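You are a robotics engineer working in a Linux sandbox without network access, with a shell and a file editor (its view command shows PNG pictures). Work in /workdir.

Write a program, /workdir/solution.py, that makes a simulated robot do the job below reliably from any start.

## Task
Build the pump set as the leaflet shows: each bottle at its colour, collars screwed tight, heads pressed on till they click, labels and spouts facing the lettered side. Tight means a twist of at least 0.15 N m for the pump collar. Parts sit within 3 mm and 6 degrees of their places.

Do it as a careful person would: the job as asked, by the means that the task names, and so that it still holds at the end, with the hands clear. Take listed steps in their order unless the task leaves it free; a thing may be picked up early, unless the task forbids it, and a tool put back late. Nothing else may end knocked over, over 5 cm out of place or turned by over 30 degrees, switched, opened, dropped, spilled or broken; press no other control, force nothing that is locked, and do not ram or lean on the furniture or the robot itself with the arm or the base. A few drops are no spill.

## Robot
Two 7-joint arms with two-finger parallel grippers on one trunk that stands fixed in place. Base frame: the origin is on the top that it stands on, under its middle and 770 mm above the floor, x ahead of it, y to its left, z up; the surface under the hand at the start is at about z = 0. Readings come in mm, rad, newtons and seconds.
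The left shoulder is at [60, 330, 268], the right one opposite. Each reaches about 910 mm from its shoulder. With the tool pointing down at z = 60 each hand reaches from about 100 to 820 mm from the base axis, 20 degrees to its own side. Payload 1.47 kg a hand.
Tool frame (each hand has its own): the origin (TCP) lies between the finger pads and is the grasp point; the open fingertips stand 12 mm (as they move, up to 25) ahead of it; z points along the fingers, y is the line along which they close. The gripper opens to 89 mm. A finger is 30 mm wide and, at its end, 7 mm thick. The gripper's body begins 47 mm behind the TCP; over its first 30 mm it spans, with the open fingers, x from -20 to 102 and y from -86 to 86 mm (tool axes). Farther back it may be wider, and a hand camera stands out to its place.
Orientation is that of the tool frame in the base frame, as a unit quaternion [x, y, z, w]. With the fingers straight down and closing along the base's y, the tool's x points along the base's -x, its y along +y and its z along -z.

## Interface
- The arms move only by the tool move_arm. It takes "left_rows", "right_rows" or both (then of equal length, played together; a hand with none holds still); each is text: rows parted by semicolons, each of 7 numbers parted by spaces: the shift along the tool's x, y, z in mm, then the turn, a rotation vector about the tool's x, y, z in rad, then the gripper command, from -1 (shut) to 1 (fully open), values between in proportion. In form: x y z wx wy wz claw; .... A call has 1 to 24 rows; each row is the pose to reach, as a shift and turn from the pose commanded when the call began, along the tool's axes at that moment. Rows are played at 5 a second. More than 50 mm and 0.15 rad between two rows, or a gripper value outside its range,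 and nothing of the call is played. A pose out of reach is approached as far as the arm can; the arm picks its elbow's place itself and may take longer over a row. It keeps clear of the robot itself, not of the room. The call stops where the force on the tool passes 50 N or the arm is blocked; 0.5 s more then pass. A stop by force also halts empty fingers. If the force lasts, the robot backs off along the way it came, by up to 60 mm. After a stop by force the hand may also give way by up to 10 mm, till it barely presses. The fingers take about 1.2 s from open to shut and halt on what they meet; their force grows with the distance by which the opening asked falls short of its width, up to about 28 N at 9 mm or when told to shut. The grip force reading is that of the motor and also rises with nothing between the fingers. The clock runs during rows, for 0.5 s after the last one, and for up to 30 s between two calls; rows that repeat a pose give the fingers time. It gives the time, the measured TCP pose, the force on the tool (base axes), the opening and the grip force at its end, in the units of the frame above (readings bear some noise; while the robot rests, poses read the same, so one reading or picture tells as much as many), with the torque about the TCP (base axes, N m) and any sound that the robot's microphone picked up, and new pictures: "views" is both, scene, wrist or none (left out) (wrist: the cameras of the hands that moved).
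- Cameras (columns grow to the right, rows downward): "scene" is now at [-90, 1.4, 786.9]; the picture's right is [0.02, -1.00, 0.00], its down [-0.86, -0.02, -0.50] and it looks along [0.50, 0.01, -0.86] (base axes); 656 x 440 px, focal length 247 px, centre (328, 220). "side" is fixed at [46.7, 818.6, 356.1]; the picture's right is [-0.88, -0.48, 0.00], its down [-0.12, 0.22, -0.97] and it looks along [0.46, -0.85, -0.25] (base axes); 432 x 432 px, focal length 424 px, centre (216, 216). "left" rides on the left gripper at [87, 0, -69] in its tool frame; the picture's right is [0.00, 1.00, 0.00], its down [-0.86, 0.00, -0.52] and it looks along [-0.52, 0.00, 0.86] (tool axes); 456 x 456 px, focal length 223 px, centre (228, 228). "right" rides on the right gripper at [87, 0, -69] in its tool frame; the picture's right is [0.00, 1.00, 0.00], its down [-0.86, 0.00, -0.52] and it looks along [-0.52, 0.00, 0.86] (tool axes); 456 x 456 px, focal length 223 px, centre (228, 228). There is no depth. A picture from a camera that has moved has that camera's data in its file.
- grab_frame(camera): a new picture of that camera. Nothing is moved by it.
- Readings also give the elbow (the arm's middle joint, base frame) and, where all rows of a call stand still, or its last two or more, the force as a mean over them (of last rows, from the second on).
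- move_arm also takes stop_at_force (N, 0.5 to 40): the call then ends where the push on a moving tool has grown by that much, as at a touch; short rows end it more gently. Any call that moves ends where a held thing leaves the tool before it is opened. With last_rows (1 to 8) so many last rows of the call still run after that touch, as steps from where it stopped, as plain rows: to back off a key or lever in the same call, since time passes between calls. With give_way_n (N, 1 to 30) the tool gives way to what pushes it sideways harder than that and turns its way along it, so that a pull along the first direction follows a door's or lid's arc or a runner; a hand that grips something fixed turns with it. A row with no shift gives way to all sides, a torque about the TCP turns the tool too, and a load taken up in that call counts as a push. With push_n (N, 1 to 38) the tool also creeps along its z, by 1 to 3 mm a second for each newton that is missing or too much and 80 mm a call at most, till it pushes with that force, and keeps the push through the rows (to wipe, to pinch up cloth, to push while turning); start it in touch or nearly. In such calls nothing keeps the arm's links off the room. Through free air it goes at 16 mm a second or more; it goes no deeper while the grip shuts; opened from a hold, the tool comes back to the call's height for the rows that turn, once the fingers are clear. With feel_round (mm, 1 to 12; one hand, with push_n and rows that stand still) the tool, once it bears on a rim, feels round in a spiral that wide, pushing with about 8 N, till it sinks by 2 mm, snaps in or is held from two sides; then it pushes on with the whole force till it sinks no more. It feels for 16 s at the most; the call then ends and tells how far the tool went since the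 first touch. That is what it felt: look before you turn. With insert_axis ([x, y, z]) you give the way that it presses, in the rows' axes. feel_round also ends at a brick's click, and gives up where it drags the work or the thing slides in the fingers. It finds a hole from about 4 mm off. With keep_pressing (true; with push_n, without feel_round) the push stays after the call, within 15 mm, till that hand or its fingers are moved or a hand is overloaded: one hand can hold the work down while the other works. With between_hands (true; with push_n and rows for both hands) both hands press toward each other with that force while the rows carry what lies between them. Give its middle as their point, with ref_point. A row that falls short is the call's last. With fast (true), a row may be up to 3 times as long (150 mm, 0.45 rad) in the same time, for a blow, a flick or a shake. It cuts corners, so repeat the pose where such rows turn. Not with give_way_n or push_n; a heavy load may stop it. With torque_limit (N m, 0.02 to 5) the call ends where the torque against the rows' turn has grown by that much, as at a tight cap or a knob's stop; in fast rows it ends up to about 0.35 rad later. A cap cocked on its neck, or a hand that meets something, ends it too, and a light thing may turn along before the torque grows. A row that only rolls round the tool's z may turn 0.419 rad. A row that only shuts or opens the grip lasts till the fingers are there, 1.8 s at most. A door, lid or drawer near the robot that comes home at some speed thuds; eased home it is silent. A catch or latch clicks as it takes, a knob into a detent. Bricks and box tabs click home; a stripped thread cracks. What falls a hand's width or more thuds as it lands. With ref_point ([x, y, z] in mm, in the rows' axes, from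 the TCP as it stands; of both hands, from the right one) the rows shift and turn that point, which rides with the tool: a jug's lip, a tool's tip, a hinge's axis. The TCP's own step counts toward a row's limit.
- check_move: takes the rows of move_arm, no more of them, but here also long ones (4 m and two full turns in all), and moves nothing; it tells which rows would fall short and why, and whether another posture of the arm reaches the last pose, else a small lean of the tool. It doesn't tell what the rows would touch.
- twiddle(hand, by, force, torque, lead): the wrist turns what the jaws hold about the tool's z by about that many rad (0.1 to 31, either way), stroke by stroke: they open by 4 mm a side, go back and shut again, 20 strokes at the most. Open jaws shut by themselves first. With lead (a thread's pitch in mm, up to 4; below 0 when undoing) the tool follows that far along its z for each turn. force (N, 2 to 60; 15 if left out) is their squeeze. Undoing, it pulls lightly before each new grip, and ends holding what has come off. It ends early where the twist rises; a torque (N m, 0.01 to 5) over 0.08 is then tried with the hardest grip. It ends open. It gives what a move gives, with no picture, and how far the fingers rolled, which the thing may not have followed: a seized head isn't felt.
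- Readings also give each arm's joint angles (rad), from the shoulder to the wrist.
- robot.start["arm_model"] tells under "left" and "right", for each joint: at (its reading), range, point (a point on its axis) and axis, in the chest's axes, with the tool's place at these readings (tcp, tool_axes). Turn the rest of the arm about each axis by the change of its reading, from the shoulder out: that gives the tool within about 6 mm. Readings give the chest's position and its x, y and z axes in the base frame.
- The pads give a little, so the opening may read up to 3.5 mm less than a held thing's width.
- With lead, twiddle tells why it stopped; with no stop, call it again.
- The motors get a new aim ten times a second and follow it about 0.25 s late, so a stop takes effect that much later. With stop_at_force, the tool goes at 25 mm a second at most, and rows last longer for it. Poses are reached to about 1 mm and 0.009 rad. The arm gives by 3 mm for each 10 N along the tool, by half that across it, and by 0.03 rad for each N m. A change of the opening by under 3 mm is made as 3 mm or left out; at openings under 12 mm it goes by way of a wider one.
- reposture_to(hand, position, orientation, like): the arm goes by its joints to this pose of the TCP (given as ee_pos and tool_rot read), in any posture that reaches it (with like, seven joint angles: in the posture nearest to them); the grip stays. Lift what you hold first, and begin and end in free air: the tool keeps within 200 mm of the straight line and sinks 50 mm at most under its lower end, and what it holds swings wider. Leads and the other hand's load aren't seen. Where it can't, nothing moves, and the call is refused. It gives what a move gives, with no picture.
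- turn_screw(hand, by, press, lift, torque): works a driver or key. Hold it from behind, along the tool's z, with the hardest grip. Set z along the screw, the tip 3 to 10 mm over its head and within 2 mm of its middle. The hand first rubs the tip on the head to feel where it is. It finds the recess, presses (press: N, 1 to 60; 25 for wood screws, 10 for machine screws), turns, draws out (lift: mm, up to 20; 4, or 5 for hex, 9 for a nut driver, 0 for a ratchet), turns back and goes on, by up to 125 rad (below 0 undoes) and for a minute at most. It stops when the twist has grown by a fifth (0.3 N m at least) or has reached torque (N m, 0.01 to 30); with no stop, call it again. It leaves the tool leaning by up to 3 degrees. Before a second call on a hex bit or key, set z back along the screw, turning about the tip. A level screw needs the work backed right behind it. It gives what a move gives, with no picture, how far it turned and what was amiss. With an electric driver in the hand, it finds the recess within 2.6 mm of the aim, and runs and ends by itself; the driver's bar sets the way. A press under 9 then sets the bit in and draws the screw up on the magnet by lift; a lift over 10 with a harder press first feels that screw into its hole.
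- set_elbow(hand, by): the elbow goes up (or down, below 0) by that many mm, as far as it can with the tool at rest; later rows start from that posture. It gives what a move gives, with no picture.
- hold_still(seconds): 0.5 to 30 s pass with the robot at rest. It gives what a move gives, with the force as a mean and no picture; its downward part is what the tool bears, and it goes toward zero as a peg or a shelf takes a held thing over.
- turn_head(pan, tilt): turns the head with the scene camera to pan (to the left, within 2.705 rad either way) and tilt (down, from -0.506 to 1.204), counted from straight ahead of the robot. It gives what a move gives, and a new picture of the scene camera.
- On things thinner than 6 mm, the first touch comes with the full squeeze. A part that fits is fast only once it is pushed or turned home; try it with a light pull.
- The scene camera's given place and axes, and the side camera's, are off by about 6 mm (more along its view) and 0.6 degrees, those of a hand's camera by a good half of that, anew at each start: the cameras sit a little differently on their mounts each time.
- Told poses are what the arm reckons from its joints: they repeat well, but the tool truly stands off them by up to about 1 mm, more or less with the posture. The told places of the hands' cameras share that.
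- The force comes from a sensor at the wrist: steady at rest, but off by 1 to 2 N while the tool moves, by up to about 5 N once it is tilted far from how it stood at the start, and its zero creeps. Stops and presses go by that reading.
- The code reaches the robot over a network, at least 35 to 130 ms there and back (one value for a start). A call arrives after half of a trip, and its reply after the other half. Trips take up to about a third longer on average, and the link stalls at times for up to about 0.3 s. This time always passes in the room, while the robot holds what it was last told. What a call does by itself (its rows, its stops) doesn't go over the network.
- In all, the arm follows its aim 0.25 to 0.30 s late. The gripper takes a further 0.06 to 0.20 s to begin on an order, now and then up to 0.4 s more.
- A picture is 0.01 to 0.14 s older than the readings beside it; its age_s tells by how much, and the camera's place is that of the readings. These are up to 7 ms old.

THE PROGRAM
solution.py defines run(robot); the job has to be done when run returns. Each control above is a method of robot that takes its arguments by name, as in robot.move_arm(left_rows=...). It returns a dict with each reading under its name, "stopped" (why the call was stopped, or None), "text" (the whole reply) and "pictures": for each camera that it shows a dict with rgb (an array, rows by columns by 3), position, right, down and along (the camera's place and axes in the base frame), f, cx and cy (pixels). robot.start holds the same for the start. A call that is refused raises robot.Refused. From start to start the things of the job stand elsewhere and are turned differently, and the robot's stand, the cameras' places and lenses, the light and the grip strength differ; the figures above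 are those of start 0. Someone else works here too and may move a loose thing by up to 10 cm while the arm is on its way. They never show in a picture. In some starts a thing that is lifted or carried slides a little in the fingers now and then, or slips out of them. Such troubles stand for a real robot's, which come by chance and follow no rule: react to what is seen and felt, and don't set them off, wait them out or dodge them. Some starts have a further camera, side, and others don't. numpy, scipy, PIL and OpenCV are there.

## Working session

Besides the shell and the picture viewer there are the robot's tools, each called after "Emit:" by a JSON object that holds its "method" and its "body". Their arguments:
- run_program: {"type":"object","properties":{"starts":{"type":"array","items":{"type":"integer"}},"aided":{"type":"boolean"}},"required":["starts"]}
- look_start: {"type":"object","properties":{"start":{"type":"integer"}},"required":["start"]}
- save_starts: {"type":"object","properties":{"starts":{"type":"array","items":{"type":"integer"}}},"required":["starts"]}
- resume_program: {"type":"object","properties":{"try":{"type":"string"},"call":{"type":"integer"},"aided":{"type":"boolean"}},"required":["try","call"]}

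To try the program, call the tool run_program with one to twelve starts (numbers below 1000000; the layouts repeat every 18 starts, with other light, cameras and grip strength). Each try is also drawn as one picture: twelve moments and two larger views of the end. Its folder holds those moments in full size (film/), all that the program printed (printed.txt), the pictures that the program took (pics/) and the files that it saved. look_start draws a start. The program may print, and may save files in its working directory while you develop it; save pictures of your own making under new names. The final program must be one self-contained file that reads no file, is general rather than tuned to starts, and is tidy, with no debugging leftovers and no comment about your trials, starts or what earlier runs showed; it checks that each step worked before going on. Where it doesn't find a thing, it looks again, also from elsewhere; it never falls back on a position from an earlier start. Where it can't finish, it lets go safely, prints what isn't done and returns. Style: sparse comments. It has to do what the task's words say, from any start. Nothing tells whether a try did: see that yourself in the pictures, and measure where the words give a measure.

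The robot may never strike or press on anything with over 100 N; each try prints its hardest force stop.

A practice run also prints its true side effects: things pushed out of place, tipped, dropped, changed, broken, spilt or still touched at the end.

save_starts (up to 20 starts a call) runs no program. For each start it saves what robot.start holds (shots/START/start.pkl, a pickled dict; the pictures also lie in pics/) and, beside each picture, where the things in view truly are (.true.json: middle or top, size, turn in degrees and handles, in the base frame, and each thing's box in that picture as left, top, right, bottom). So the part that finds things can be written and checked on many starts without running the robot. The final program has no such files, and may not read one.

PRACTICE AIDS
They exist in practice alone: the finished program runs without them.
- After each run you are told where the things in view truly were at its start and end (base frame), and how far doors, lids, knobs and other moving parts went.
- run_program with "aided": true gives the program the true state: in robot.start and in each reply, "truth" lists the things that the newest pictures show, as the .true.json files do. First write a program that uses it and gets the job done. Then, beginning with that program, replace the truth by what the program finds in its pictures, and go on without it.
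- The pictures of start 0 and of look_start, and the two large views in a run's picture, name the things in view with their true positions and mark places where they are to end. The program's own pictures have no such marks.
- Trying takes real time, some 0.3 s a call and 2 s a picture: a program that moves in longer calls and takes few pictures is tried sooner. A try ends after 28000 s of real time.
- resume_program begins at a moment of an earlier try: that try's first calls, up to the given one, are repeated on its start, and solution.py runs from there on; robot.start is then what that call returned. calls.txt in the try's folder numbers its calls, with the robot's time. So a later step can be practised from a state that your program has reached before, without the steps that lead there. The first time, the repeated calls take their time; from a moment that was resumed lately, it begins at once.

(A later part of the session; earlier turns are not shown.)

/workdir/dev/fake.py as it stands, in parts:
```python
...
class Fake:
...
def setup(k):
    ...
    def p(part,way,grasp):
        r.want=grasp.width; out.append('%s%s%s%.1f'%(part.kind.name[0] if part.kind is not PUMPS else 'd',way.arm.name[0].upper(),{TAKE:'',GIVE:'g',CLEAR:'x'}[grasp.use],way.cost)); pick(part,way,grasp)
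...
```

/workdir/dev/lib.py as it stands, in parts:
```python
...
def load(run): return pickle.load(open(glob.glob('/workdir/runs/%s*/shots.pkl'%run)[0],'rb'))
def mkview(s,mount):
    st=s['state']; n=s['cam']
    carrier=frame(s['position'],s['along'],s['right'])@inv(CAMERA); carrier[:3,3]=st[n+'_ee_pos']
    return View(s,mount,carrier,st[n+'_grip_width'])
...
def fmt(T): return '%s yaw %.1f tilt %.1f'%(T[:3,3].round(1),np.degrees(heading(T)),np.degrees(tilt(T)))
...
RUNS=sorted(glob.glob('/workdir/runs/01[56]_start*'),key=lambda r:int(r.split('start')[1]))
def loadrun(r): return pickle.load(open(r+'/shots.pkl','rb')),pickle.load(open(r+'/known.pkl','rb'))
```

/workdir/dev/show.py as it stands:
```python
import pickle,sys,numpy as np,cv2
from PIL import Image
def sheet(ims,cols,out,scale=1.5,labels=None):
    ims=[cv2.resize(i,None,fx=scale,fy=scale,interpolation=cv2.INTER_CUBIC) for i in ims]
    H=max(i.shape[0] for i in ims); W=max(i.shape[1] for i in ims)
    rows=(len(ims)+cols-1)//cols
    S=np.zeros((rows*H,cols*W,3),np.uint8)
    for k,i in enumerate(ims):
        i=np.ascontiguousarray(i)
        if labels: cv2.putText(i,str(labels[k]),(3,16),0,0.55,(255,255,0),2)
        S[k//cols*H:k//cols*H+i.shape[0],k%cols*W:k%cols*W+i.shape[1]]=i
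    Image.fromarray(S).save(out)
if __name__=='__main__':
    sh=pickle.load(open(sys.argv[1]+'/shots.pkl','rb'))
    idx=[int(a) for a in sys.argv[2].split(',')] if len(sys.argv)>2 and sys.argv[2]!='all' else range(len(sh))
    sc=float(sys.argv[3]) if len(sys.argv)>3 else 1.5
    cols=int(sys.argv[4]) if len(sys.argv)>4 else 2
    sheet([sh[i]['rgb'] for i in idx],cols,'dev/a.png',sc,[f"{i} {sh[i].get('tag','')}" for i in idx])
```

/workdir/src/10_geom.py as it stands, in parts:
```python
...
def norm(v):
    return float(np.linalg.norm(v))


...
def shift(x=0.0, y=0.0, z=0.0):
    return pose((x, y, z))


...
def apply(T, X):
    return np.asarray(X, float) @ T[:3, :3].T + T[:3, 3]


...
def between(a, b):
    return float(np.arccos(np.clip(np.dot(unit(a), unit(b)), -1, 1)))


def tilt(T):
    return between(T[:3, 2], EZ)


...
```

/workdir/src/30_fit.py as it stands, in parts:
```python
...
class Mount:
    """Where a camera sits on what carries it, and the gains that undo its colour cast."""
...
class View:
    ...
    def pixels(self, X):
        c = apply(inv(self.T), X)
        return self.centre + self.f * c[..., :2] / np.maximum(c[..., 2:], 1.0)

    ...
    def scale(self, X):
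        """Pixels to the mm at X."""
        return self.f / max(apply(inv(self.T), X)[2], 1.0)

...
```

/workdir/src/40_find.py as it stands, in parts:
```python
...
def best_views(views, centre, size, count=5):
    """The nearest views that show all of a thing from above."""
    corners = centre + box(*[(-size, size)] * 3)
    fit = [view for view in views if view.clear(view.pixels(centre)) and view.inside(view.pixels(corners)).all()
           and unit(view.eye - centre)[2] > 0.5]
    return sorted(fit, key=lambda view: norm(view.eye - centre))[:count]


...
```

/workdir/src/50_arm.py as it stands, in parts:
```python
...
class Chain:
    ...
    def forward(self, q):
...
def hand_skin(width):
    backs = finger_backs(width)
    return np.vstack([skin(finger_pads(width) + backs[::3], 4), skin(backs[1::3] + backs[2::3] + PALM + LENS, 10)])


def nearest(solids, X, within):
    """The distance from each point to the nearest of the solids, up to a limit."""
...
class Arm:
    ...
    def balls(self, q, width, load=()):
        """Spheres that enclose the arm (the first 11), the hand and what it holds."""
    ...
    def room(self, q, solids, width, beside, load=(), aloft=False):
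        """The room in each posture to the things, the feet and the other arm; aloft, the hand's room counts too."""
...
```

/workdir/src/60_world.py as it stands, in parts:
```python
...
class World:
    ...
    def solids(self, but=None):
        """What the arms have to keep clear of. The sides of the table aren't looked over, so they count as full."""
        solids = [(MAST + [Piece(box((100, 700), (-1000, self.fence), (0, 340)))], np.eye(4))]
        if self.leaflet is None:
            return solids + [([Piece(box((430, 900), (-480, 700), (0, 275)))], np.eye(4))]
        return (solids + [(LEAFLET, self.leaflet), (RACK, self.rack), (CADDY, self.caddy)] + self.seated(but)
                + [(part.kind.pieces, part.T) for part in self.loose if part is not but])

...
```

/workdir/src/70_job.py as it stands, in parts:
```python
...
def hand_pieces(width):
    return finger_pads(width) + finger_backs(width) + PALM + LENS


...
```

View /workdir/dev/a.png

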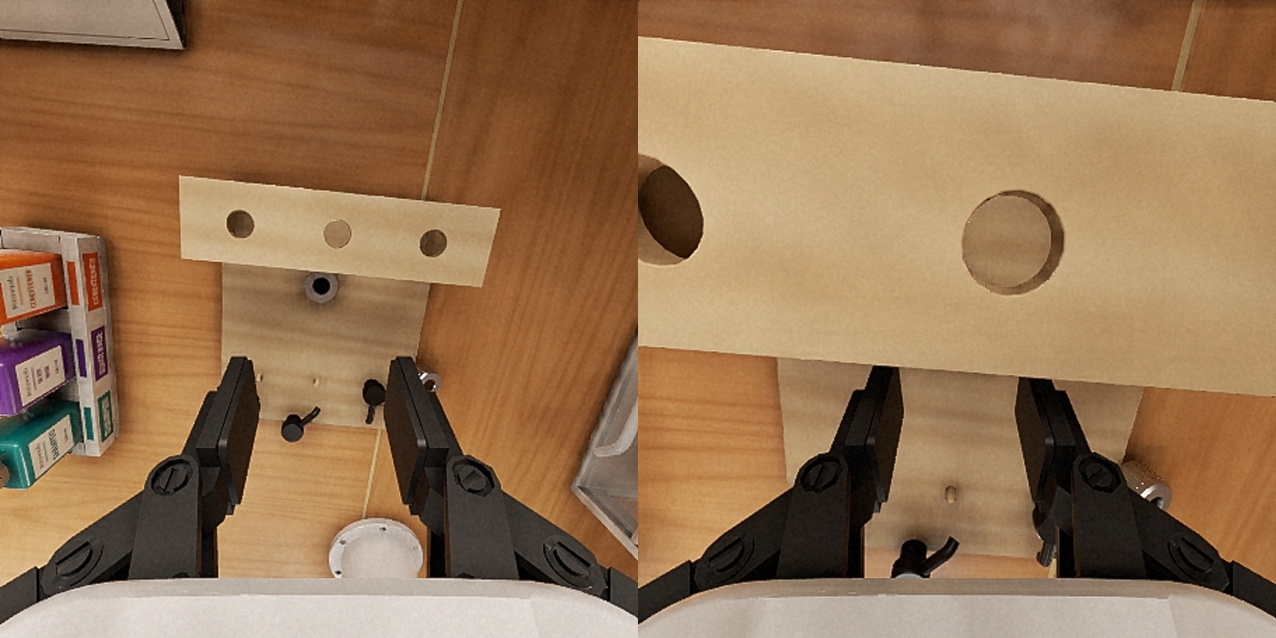

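```bash
cd /workdir; for s in 1 5; do grep -B1 -A1 'press<' runs/017_start$s/log.txt | grep -v '^--' | sed 's/<install[^ ]*//; s/move move/mv/; s/the force on the tool changed by as much as was asked.*/TOUCH/; s/stops so far[^|]*//; s/; the commanded.*//' | cut -c1-330; done
```

```text
  #196 [293.7] r mv<insert p[376.5, 2.1, 154.0] w33.2 F[0, 0, 1] {'stop_at_force': 4} stopped in row 12 (right hand): TOUCH
  #197 [311.4] r move press<insert p[376.0, 0.7, 145.0] w32.7 F[1, 0, 8] {'push_n': 8, 'feel_round': 3.5} the right tool went since the first touch: [-0.5, -0.9, -0.8]
  #198 [313.1] r mv<grip<let_go<insert p[375.9, 0.4, 145.0] w45.1 F[0, 0, 0]  
  #334 [561.9] l mv<insert p[376.0, 0.7, 191.7] w24.8 F[0, 0, -1] {'stop_at_force': 4} stopped in row 5 (left hand): TOUCH
  #335 [579.1] l move press<insert p[376.0, 1.3, 187.8] w24.8 F[0, 0, 7] {'push_n': 25, 'feel_round': 3} the left tool went since the first touch: [-1.1, 1.4, -1.9]
  #336 [582.1] l move press<insert p[379.5, -0.0, 155.0] w25.9 F[0, 4, 23] {'push_n': 36} heard: snap
  #337 [584.2] l mv<grip<let_go<insert p[379.4, -0.3, 156.2] w36.7 F[0, 0, 0]  
  #355 [603.8] l mv<insert p[378.6, 73.7, 191.0] w24.3 F[0, 0, -1] {'stop_at_force': 4} stopped in row 5 (left hand): TOUCH
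  #356 [621.1] l move press<insert p[378.3, 73.0, 187.9] w24.3 F[1, 2, 7] {'push_n': 25, 'feel_round': 3} the left tool went since the first touch: [-1.2, -0.3, -1.9]
  #357 [624.1] l move press<insert p[381.8, 71.0, 159.6] w24.0 F[0, 4, 26] {'push_n': 36} heard: snap
  #358 [626.2] l mv<grip<let_go<insert p[381.9, 70.9, 160.6] w36.5 F[0, 0, 0]  
  #426 [740.1] r mv<insert p[378.4, 149.4, 195.4] w24.8 F[0, -1, 0] {'stop_at_force': 4} | stopped in row 5 (right hand): TOUCH
  #427 [757.5] r move press<insert p[378.1, 149.7, 192.0] w24.8 F[-2, -2, 10] {'push_n': 25, 'feel_round': 3} the right tool went since the first touch: [-0.7, -0.6, -2.1] | 
  #428 [760.5] r move press<insert p[381.2, 151.2, 163.2] w24.3 F[-2, -5, 26] {'push_n': 36} heard: snap | 
  #429 [762.2] r mv<grip<let_go<insert p[381.3, 151.2, 163.1] w36.7 F[0, -1, 1]  
  #191 [287.0] r mv<insert p[260.3, 40.4, 152.6] w33.7 F[0, 0, 1] {'stop_at_force': 4} stopped in row 11 (right hand): TOUCH
  #192 [290.6] r move press<insert p[259.9, 40.2, 144.5] w33.7 F[0, 0, 2] {'push_n': 8, 'feel_round': 3.5} the right tool went since the first touch: [-0.9, -0.4, -7.3] | stopped in row 12 (right hand): it sank and bears again, or is held from two sides
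  #193 [291.8] r mv<grip<let_go<insert p[259.9, 40.2, 144.4] w44.8 F[0, 0, 1]  
  #280 [430.5] r mv<insert p[334.5, 38.2, 152.9] w34.0 F[0, 0, 1] {'stop_at_force': 4} stopped in row 12 (right hand): TOUCH
  #281 [448.1] r move press<insert p[334.5, 39.3, 142.8] w33.7 F[-1, -2, 8] {'push_n': 8, 'feel_round': 3.5} the right tool went since the first touch: [-0.3, -0.4, -2.5]
  #282 [449.7] r mv<grip<let_go<insert p[334.4, 39.4, 142.8] w44.8 F[0, 0, 0]  
  #359 [586.7] r mv<insert p[259.7, 41.2, 190.3] w24.8 F[0, 0, 0] {'stop_at_force': 4} stopped in row 5 (right hand): TOUCH
  #360 [603.9] r move press<insert p[259.4, 43.1, 187.1] w24.8 F[1, -1, 9] {'push_n': 25, 'feel_round': 3} the right tool went since the first touch: [-1.0, 1.2, -1.8]
  #361 [606.9] r move press<insert p[259.9, 47.5, 155.5] w25.5 F[-4, -6, 35] {'push_n': 36} heard: snap
  #362 [609.0] r mv<grip<let_go<insert p[260.0, 48.0, 156.8] w36.6 F[0, 0, 1]  
  #382 [633.0] r mv<insert p[334.4, 38.4, 191.0] w24.8 F[0, 0, -1] {'stop_at_force': 4} stopped in row 5 (right hand): TOUCH
  #383 [650.2] r move press<insert p[334.1, 38.8, 187.2] w24.8 F[-1, -2, 10] {'push_n': 25, 'feel_round': 3} the right tool went since the first touch: [-1.3, -0.8, -2.2]
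  #384 [653.2] r move press<insert p[334.5, 42.5, 155.6] w25.5 F[-8, -7, 37] {'push_n': 36} heard: snap
  #385 [655.3] r mv<grip<let_go<insert p[334.9, 42.8, 156.5] w36.6 F[0, 0, 0]  
  #406 [684.2] l mv<insert p[407.1, 37.7, 190.2] w24.8 F[0, 0, -1] {'stop_at_force': 4} stopped in row 5 (left hand): TOUCH
  #407 [701.5] l move press<insert p[407.7, 38.9, 186.6] w24.8 F[-1, -2, 9] {'push_n': 25, 'feel_round': 3} the left tool went since the first touch: [0.0, 1.2, -1.7]
  #408 [704.5] l move press<insert p[409.7, 37.4, 155.5] w25.5 F[-9, 4, 36] {'push_n': 36} heard: snap
  #409 [706.6] l mv<grip<let_go<insert p[409.8, 37.2, 156.3] w37.4 F[0, 0, 0]  
```

```bash
cd /workdir/dev; grep -h REFUSED ../runs/017*/log.txt | cut -c1-40,95-260 | tail -12; python3 - <<'EOF'
from fake import *
r,j=setup(0); L,R=j.arms
print(L.rest.round(2),R.rest.round(2))
q=np.array([[1.13,0.18,0.18,1.94,-0.04,0.69,-0.16]])
c,rad=R.balls(q,OPEN); t,s=L.balls(L.rest[None],63)
d=np.linalg.norm(c[0][:,None]-t[0],axis=2)-rad[:,None]-s
i,k=np.unravel_index(d.argmin(),d.shape); print(d.min(),i,k,c[0,i],t[0,k]); print(R.room(q,[],OPEN,L.rest,aloft=True))
off=c[0]-L.chain.points[0]; off[:,2]=np.maximum(off[:,2],0); print((np.linalg.norm(off,axis=1)-rad).round())
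print(R.chain.forward(q)[2][0].round(2))
EOF
```

```text
   REFUSED reposture_to swing<swing<swin it found no way there; nothing moved {'hand': 'right', 'position': [216.07, 239.96, 231.78], 'like': [1.13, 0.18, 0.18, 1.94, -0.04, 0.69, -0.16], 'orientation': [0.
   REFUSED reposture_to swing<swing<trav it found no way there; nothing moved {'hand': 'left', 'position': [529.0, 14.35, 432.21], 'like': [0.85, -0.27, -0.25, 2.18, 1.81, 0.3, 0.48], 'orientation': [0.57, 
   REFUSED reposture_to swing<swing<swin it found no way there; nothing moved {'hand': 'left', 'position': [529.0, 14.35, 432.21], 'like': [0.85, -0.27, -0.25, 2.18, 1.81, 0.3, 0.48], 'orientation': [0.57, 
   REFUSED reposture_to swing<swing<trav it found no way there; nothing moved {'hand': 'left', 'position': [197.68, -201.53, 226.0], 'like': [1.29, 0.27, 0.03, 1.71, -0.01, 1.16, 0.47], 'orientation': [0.91
   REFUSED reposture_to swing<swing<swin it found no way there; nothing moved {'hand': 'left', 'position': [197.68, -201.53, 226.0], 'like': [1.29, 0.27, 0.03, 1.71, -0.01, 1.16, 0.47], 'orientation': [0.91
   REFUSED reposture_to swing<swing<swin it found no way there; nothing moved {'hand': 'left', 'position': [197.68, -201.53, 226.0], 'like': [1.29, 0.27, 0.03, 1.71, -0.01, 1.16, 0.47], 'orientation': [0.91
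   REFUSED reposture_to swing<swing<trav it found no way there; nothing moved {'hand': 'left', 'position': [197.68, -201.53, 226.0], 'like': [1.3, 0.27, 0.02, 1.71, -0.01, 1.16, 2.07], 'orientation': [0.93,
   REFUSED reposture_to swing<swing<swin it found no way there; nothing moved {'hand': 'left', 'position': [197.68, -201.53, 226.0], 'like': [1.3, 0.27, 0.02, 1.71, -0.01, 1.16, 2.07], 'orientation': [0.93,
   REFUSED reposture_to swing<swing<swin it found no way there; nothing moved {'hand': 'left', 'position': [197.68, -201.53, 226.0], 'like': [1.3, 0.27, 0.02, 1.71, -0.01, 1.16, 2.07], 'orientation': [0.93,
   REFUSED reposture_to swing<swing<trav it found no way there; nothing moved {'hand': 'left', 'position': [197.68, -201.53, 226.0], 'like': [1.26, 0.27, 0.06, 1.71, -0.02, 1.16, -2.6], 'orientation': [0.38
   REFUSED reposture_to swing<swing<swin it found no way there; nothing moved {'hand': 'left', 'position': [197.68, -201.53, 226.0], 'like': [1.26, 0.27, 0.06, 1.71, -0.02, 1.16, -2.6], 'orientation': [0.38
   REFUSED reposture_to swing<swing<swin it found no way there; nothing moved {'hand': 'left', 'position': [197.68, -201.53, 226.0], 'like': [1.26, 0.27, 0.06, 1.71, -0.02, 1.16, -2.6], 'orientation': [0.38
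[-0.84 -0.71  0.    2.15  0.    1.7   0.21] [-0.84 -0.71  0.    2.15  0.    1.7   0.21]
55.61187815370917 16 0 [140.10515438 227.11810399 275.257358  ] [ 29.97811269 296.30045242 345.07930244]
[38.26363737]
[564. 556. 554. 549. 486. 433. 376. 312. 254. 211. 178. 147. 174. 194. 153. 139. 111. 120. 118. 181. 172. 232. 209. 214.]
[[  0.07   0.99   0.08 216.08]
 [  0.94  -0.09   0.32 238.06]
 [  0.32   0.05  -0.94 227.22]
 [  0.     0.     0.     1.  ]]
```

```bash
cd /workdir/dev; cat > t5.py <<'EOF'
from fake import *
for k in (4,11,12,9,15,14):
    r,j=setup(k); w=j.world; part=[p for p in w.loose if p.kind is HEADS and 0.2<tilt(p.T)<2][0]; kind=HEADS
    print(k,fmt(part.T),'low',apply(part.T,kind.points)[:,2].min().round(1),'up in part',part.T[2,:3].round(2), 'rack local',apply(inv(w.rack),part.centre).round(),'axis',(inv(w.rack)@part.T)[:3,2].round(2),'spout',-(inv(w.rack)@part.T)[:3,1].round(2))
    for use in (TAKE,GIVE,CLEAR):
      res=[]
      for g in kind.grasps:
        T=part.T@g.T
        if g.use is use and between(T[:3,2],-EZ)<.85:
            X=hand_skin(g.opening)
            res.append((nearest([(TABLE,np.eye(4))],apply(T,X),9).min(),nearest(w.solids(part),apply(T,X),9).min(),nearest([(kind.pieces,inv(g.T))],X,9).min(),np.degrees(between(T[:3,2],-EZ)),np.degrees(between(g.T[:3,2],-EZ))))
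      res=np.array(res)
      if len(res): print('  ',use[:10],'table,solids,self,lean,pitch',res[np.argsort(-res[:,:3].min(1))[:3]].round(1).tolist())
EOF
python3 t5.py; python3 - <<'EOF'
from lib import *
ims=[]
for k in (4,11,12,9,15):
    r=[x for x in RUNS if int(x.split('start')[1])%18==k][0]; sh,kn=loadrun(r)
    d=pickle.load(open('world_%d.pkl'%k,'rb')); T=[T for n,T in d['parts'] if n=='head' and 1<tilt(T)<2][0]
    vs=[mkview(s,Mount(CAMERA)) for s in sh if s['cam'] in('left','right')]
    for v in best_views(vs,T[:3,3],20)[:2]:
        uv=v.pixels(apply(T,(0,-8,11))); s=v.scale(T[:3,3]); M=np.float32([[3/s,0,150-uv[0]*3/s],[0,3/s,150-uv[1]*3/s]])
        ims.append(cv2.warpAffine(v.rgb.astype('u1'),M,(300,300),flags=cv2.INTER_CUBIC))
sheet(ims[::2]+ims[1::2],5,'a.png',0.85)
EOF
```

```text
4 [ 252.4 -246.     9.1] yaw -47.1 tilt 75.4 low 0.1 up in part [0.94 0.23 0.25] rack local [  15. -139.   12.] axis [-0.06 -0.97  0.25] spout [ 0.96 -0.12 -0.23]
   to pass it table,solids,self,lean,pitch [[5.4, -0.8, 4.5, 6.6, 70.0], [5.4, -1.1, 4.4, 6.6, 70.0], [4.7, -1.4, 4.5, 7.9, 70.0]]
   to get it  table,solids,self,lean,pitch [[8.3, 0.6, 5.0, 14.6, 90.0], [8.3, 0.6, 5.0, 14.6, 90.0], [5.4, -2.3, 5.0, 20.1, 90.0]]
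11 [ 250.9 -125.4    8.8] yaw -123.1 tilt 75.5 low 0.3 up in part [-0.94  0.22  0.25] rack local [ -82. -145.   12.] axis [ 0.23 -0.94  0.25] spout [-0.93 -0.28 -0.22]
   to pass it table,solids,self,lean,pitch [[5.4, -0.0, 4.5, 6.2, 70.0], [5.4, -0.0, 4.4, 6.2, 70.0], [3.3, -1.7, 4.2, 6.2, 70.0]]
   to get it  table,solids,self,lean,pitch [[2.0, 0.2, 5.0, 31.3, 90.0], [7.8, -0.0, 5.0, 14.6, 90.0], [7.8, -0.0, 5.0, 14.6, 90.0]]
12 [ 251.9 -319.4    9.2] yaw 7.1 tilt 76.0 low 0.5 up in part [0.95 0.21 0.24] rack local [128. -95.  12.] axis [ 0.77 -0.59  0.24] spout [ 0.63  0.75 -0.21]
   to pass it table,solids,self,lean,pitch [[2.5, 3.0, 4.4, 13.5, 70.0], [2.5, 2.9, 4.5, 13.5, 70.0], [5.8, 0.6, 4.4, 6.5, 70.0]]
   to get it  table,solids,self,lean,pitch [[2.6, 2.8, 5.0, 30.7, 90.0], [2.3, 2.8, 5.0, 30.7, 90.0], [5.9, 1.8, 5.0, 18.8, 90.0]]
9 [ 276.6 -442.1   10.9] yaw -10.7 tilt 88.7 low -1.6 up in part [-0.97  0.25  0.02] rack local [149. -93.  12.] axis [ 0.99 -0.11  0.02] spout [-0.1  -0.96 -0.25]
   to pass it table,solids,self,lean,pitch [[5.8, 8.7, 5.0, 10.2, 80.0], [6.1, 6.7, 5.0, 9.8, 80.0], [5.5, 6.3, 5.0, 5.6, 90.0]]
   to get it  table,solids,self,lean,pitch [[5.7, 9.0, 5.0, 30.5, 90.0], [9.0, 9.0, 5.0, 15.5, 90.0], [9.0, 9.0, 5.0, 1.4, 90.0]]
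15 [232.4 -74.6  12.1] yaw -106.5 tilt 90.2 low -0.2 up in part [-0.97  0.23 -0.  ] rack local [-128. -144.   13.] axis [-0.3  -0.95 -0.  ] spout [-0.93  0.29 -0.23]
   to pass it table,solids,self,lean,pitch [[7.7, 5.1, 5.1, 10.7, 80.0], [7.7, 5.2, 5.0, 10.7, 80.0], [4.6, 5.4, 5.0, 13.2, 90.0]]
   to get it  table,solids,self,lean,pitch [[9.0, 6.7, 5.0, 1.8, 90.0], [9.0, 9.0, 5.0, 13.2, 90.0], [7.9, 9.0, 5.0, 28.2, 90.0]]
14 [ 228.2 -258.6    4.7] yaw -115.1 tilt 24.7 low -1.1 up in part [-0.06  0.41  0.91] rack local [   7. -136.   15.] axis [ 0.01 -0.42  0.91] spout [-0.14 -0.9  -0.41]
   to put it  table,solids,self,lean,pitch [[7.3, 8.5, 6.3, 24.7, 0.0], [7.4, 8.4, 6.3, 24.7, 0.0], [9.0, 9.0, 6.3, 24.7, 0.0]]
   to pass it table,solids,self,lean,pitch [[-11.9, -4.0, 4.5, 45.3, 70.0], [-12.9, -4.0, 4.3, 45.3, 70.0], [-13.1, -3.9, 4.5, 45.6, 70.0]]
```

View /workdir/dev/a.png

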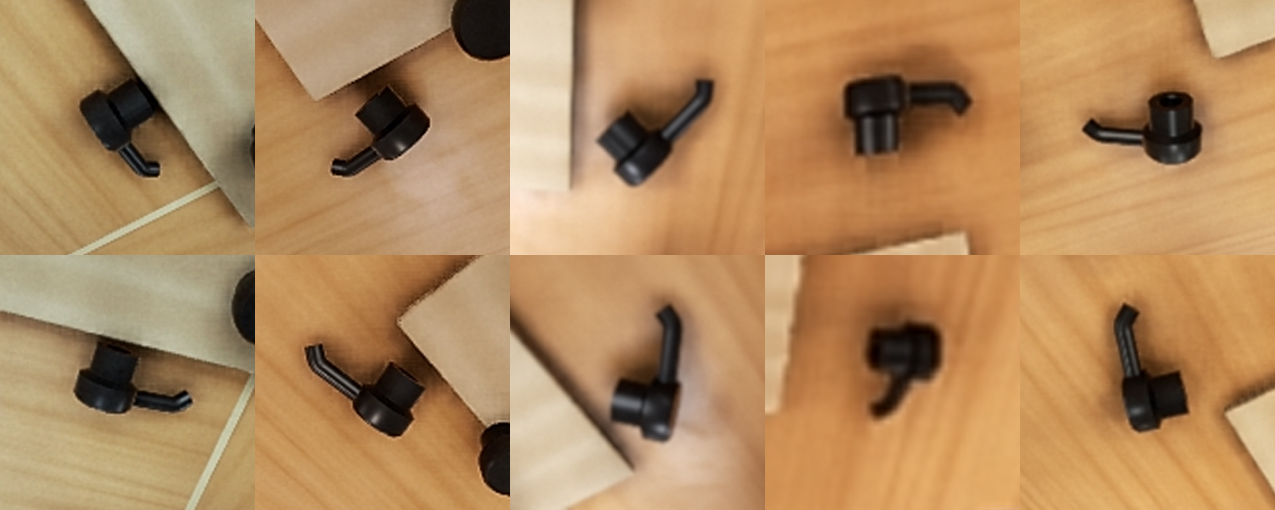

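```bash
cd /workdir/dev; cat > t6.py <<'EOF'
from fake import *
def best(kind,g):
    hand=[(hand_pieces(g.opening),g.T)]; out=[]
    for t in kind.grasps:
        if t.use is TAKE:
            X=hand_skin(t.opening); room=nearest(hand,np.vstack([apply(t.T@shift(z=z),X) for z in(0,-30)]),10).min()
            out.append((t.cost+np.interp(room,(2.5,5,10),(3,1,0))+(99 if room<2.5 else 0),room))
    return min(out)
for kind,n,azs in ((BOTTLES[0],4,(0,)),(HEADS,36,(1,9)),(COLLARS,24,(0,)),(PUMPS,24,(0,))):
    G=[g for g in kind.grasps if g.use is GIVE]
    for d in range(len(G)//(15*n)):
      for az in azs:
        t0=time.time()
        print(kind.name,d,az,[('%.0f/%.0f'%best(kind,G[d*15*n+az*15+p])) for p in range(15)],'closed self',[int(nearest([(kind.pieces,inv(G[d*15*n+az*15+p].T))],hand_skin(G[d*15*n+az*15+p].width+2),3).min()) for p in range(15)],'%.1fs'%(time.time()-t0))
EOF
python3 t6.py | tr -d "'"
```

```text
teal bottle 0 0 [0/10, 0/10, 0/10, 0/10, 0/10, 0/10, 0/10, 0/10, 0/10, 0/10, 0/10, 0/10, 0/10, 0/10, 0/10] closed self [1, 1, 2, 2, 1, 1, 0, 1, 2, 2, 0, 2, 2, 2, 2] 0.2s
teal bottle 1 0 [1/9, 0/10, 0/10, 0/10, 0/10, 0/10, 0/10, 0/10, 0/10, 0/10, 0/10, 0/10, 0/10, 0/8, 1/9] closed self [1, 1, 2, 2, 2, -2, 0, 0, 0, 0, 0, 2, 2, 2, 2] 0.1s
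head 0 1 [4/3, 2/5, 1/5, 1/10, 0/10, 0/10, 0/9, 1/7, 0/9, 0/10, 0/10, 1/10, 1/5, 2/5, 102/-12] closed self [1, 1, 1, 1, 1, 1, 1, 1, 1, 1, 1, 1, 1, 1, 1] 0.4s
head 0 9 [3/4, 2/5, 1/5, 1/5, 2/5, 1/5, 2/5, 1/6, 2/5, 1/5, 2/5, 1/5, 1/5, 2/5, 3/4] closed self [1, 1, 1, 1, 0, 1, 1, 1, 1, 1, 1, 1, 1, 1, 1] 0.4s
head 1 1 [4/4, 2/5, 1/6, 0/10, 0/10, 0/10, 0/10, 1/8, 0/10, 0/10, 0/10, 0/10, 1/6, 2/5, 102/-12] closed self [1, 1, 1, 1, 1, 1, 1, 1, 1, 1, 1, 1, 1, 1, 1] 0.4s
head 1 9 [3/5, 2/5, 1/6, 1/6, 1/6, 1/7, 1/6, 1/8, 1/6, 1/7, 1/6, 1/6, 1/6, 2/5, 3/5] closed self [1, 1, 0, 0, 1, 1, 1, 1, 1, 1, 1, 1, 1, 1, 1] 0.4s
collar 0 0 [1/6, 1/6, 1/6, 0/8, 0/10, 0/10, 0/10, 0/9, 0/10, 0/10, 0/10, 0/8, 1/6, 2/6, 4/3] closed self [1, 1, 1, 1, 1, 1, 1, 1, 1, 1, 1, 1, 1, 1, 1] 1.0s
pump 0 0 [1/6, 0/9, 0/10, 0/10, 0/10, 0/10, 0/10, 0/10, 0/10, 0/10, 0/10, 0/10, 0/10, 0/9, 1/9] closed self [0, 0, 0, 0, 0, 0, -1, -3, -1, 0, 0, 0, 0, 0, 1] 0.5s
```

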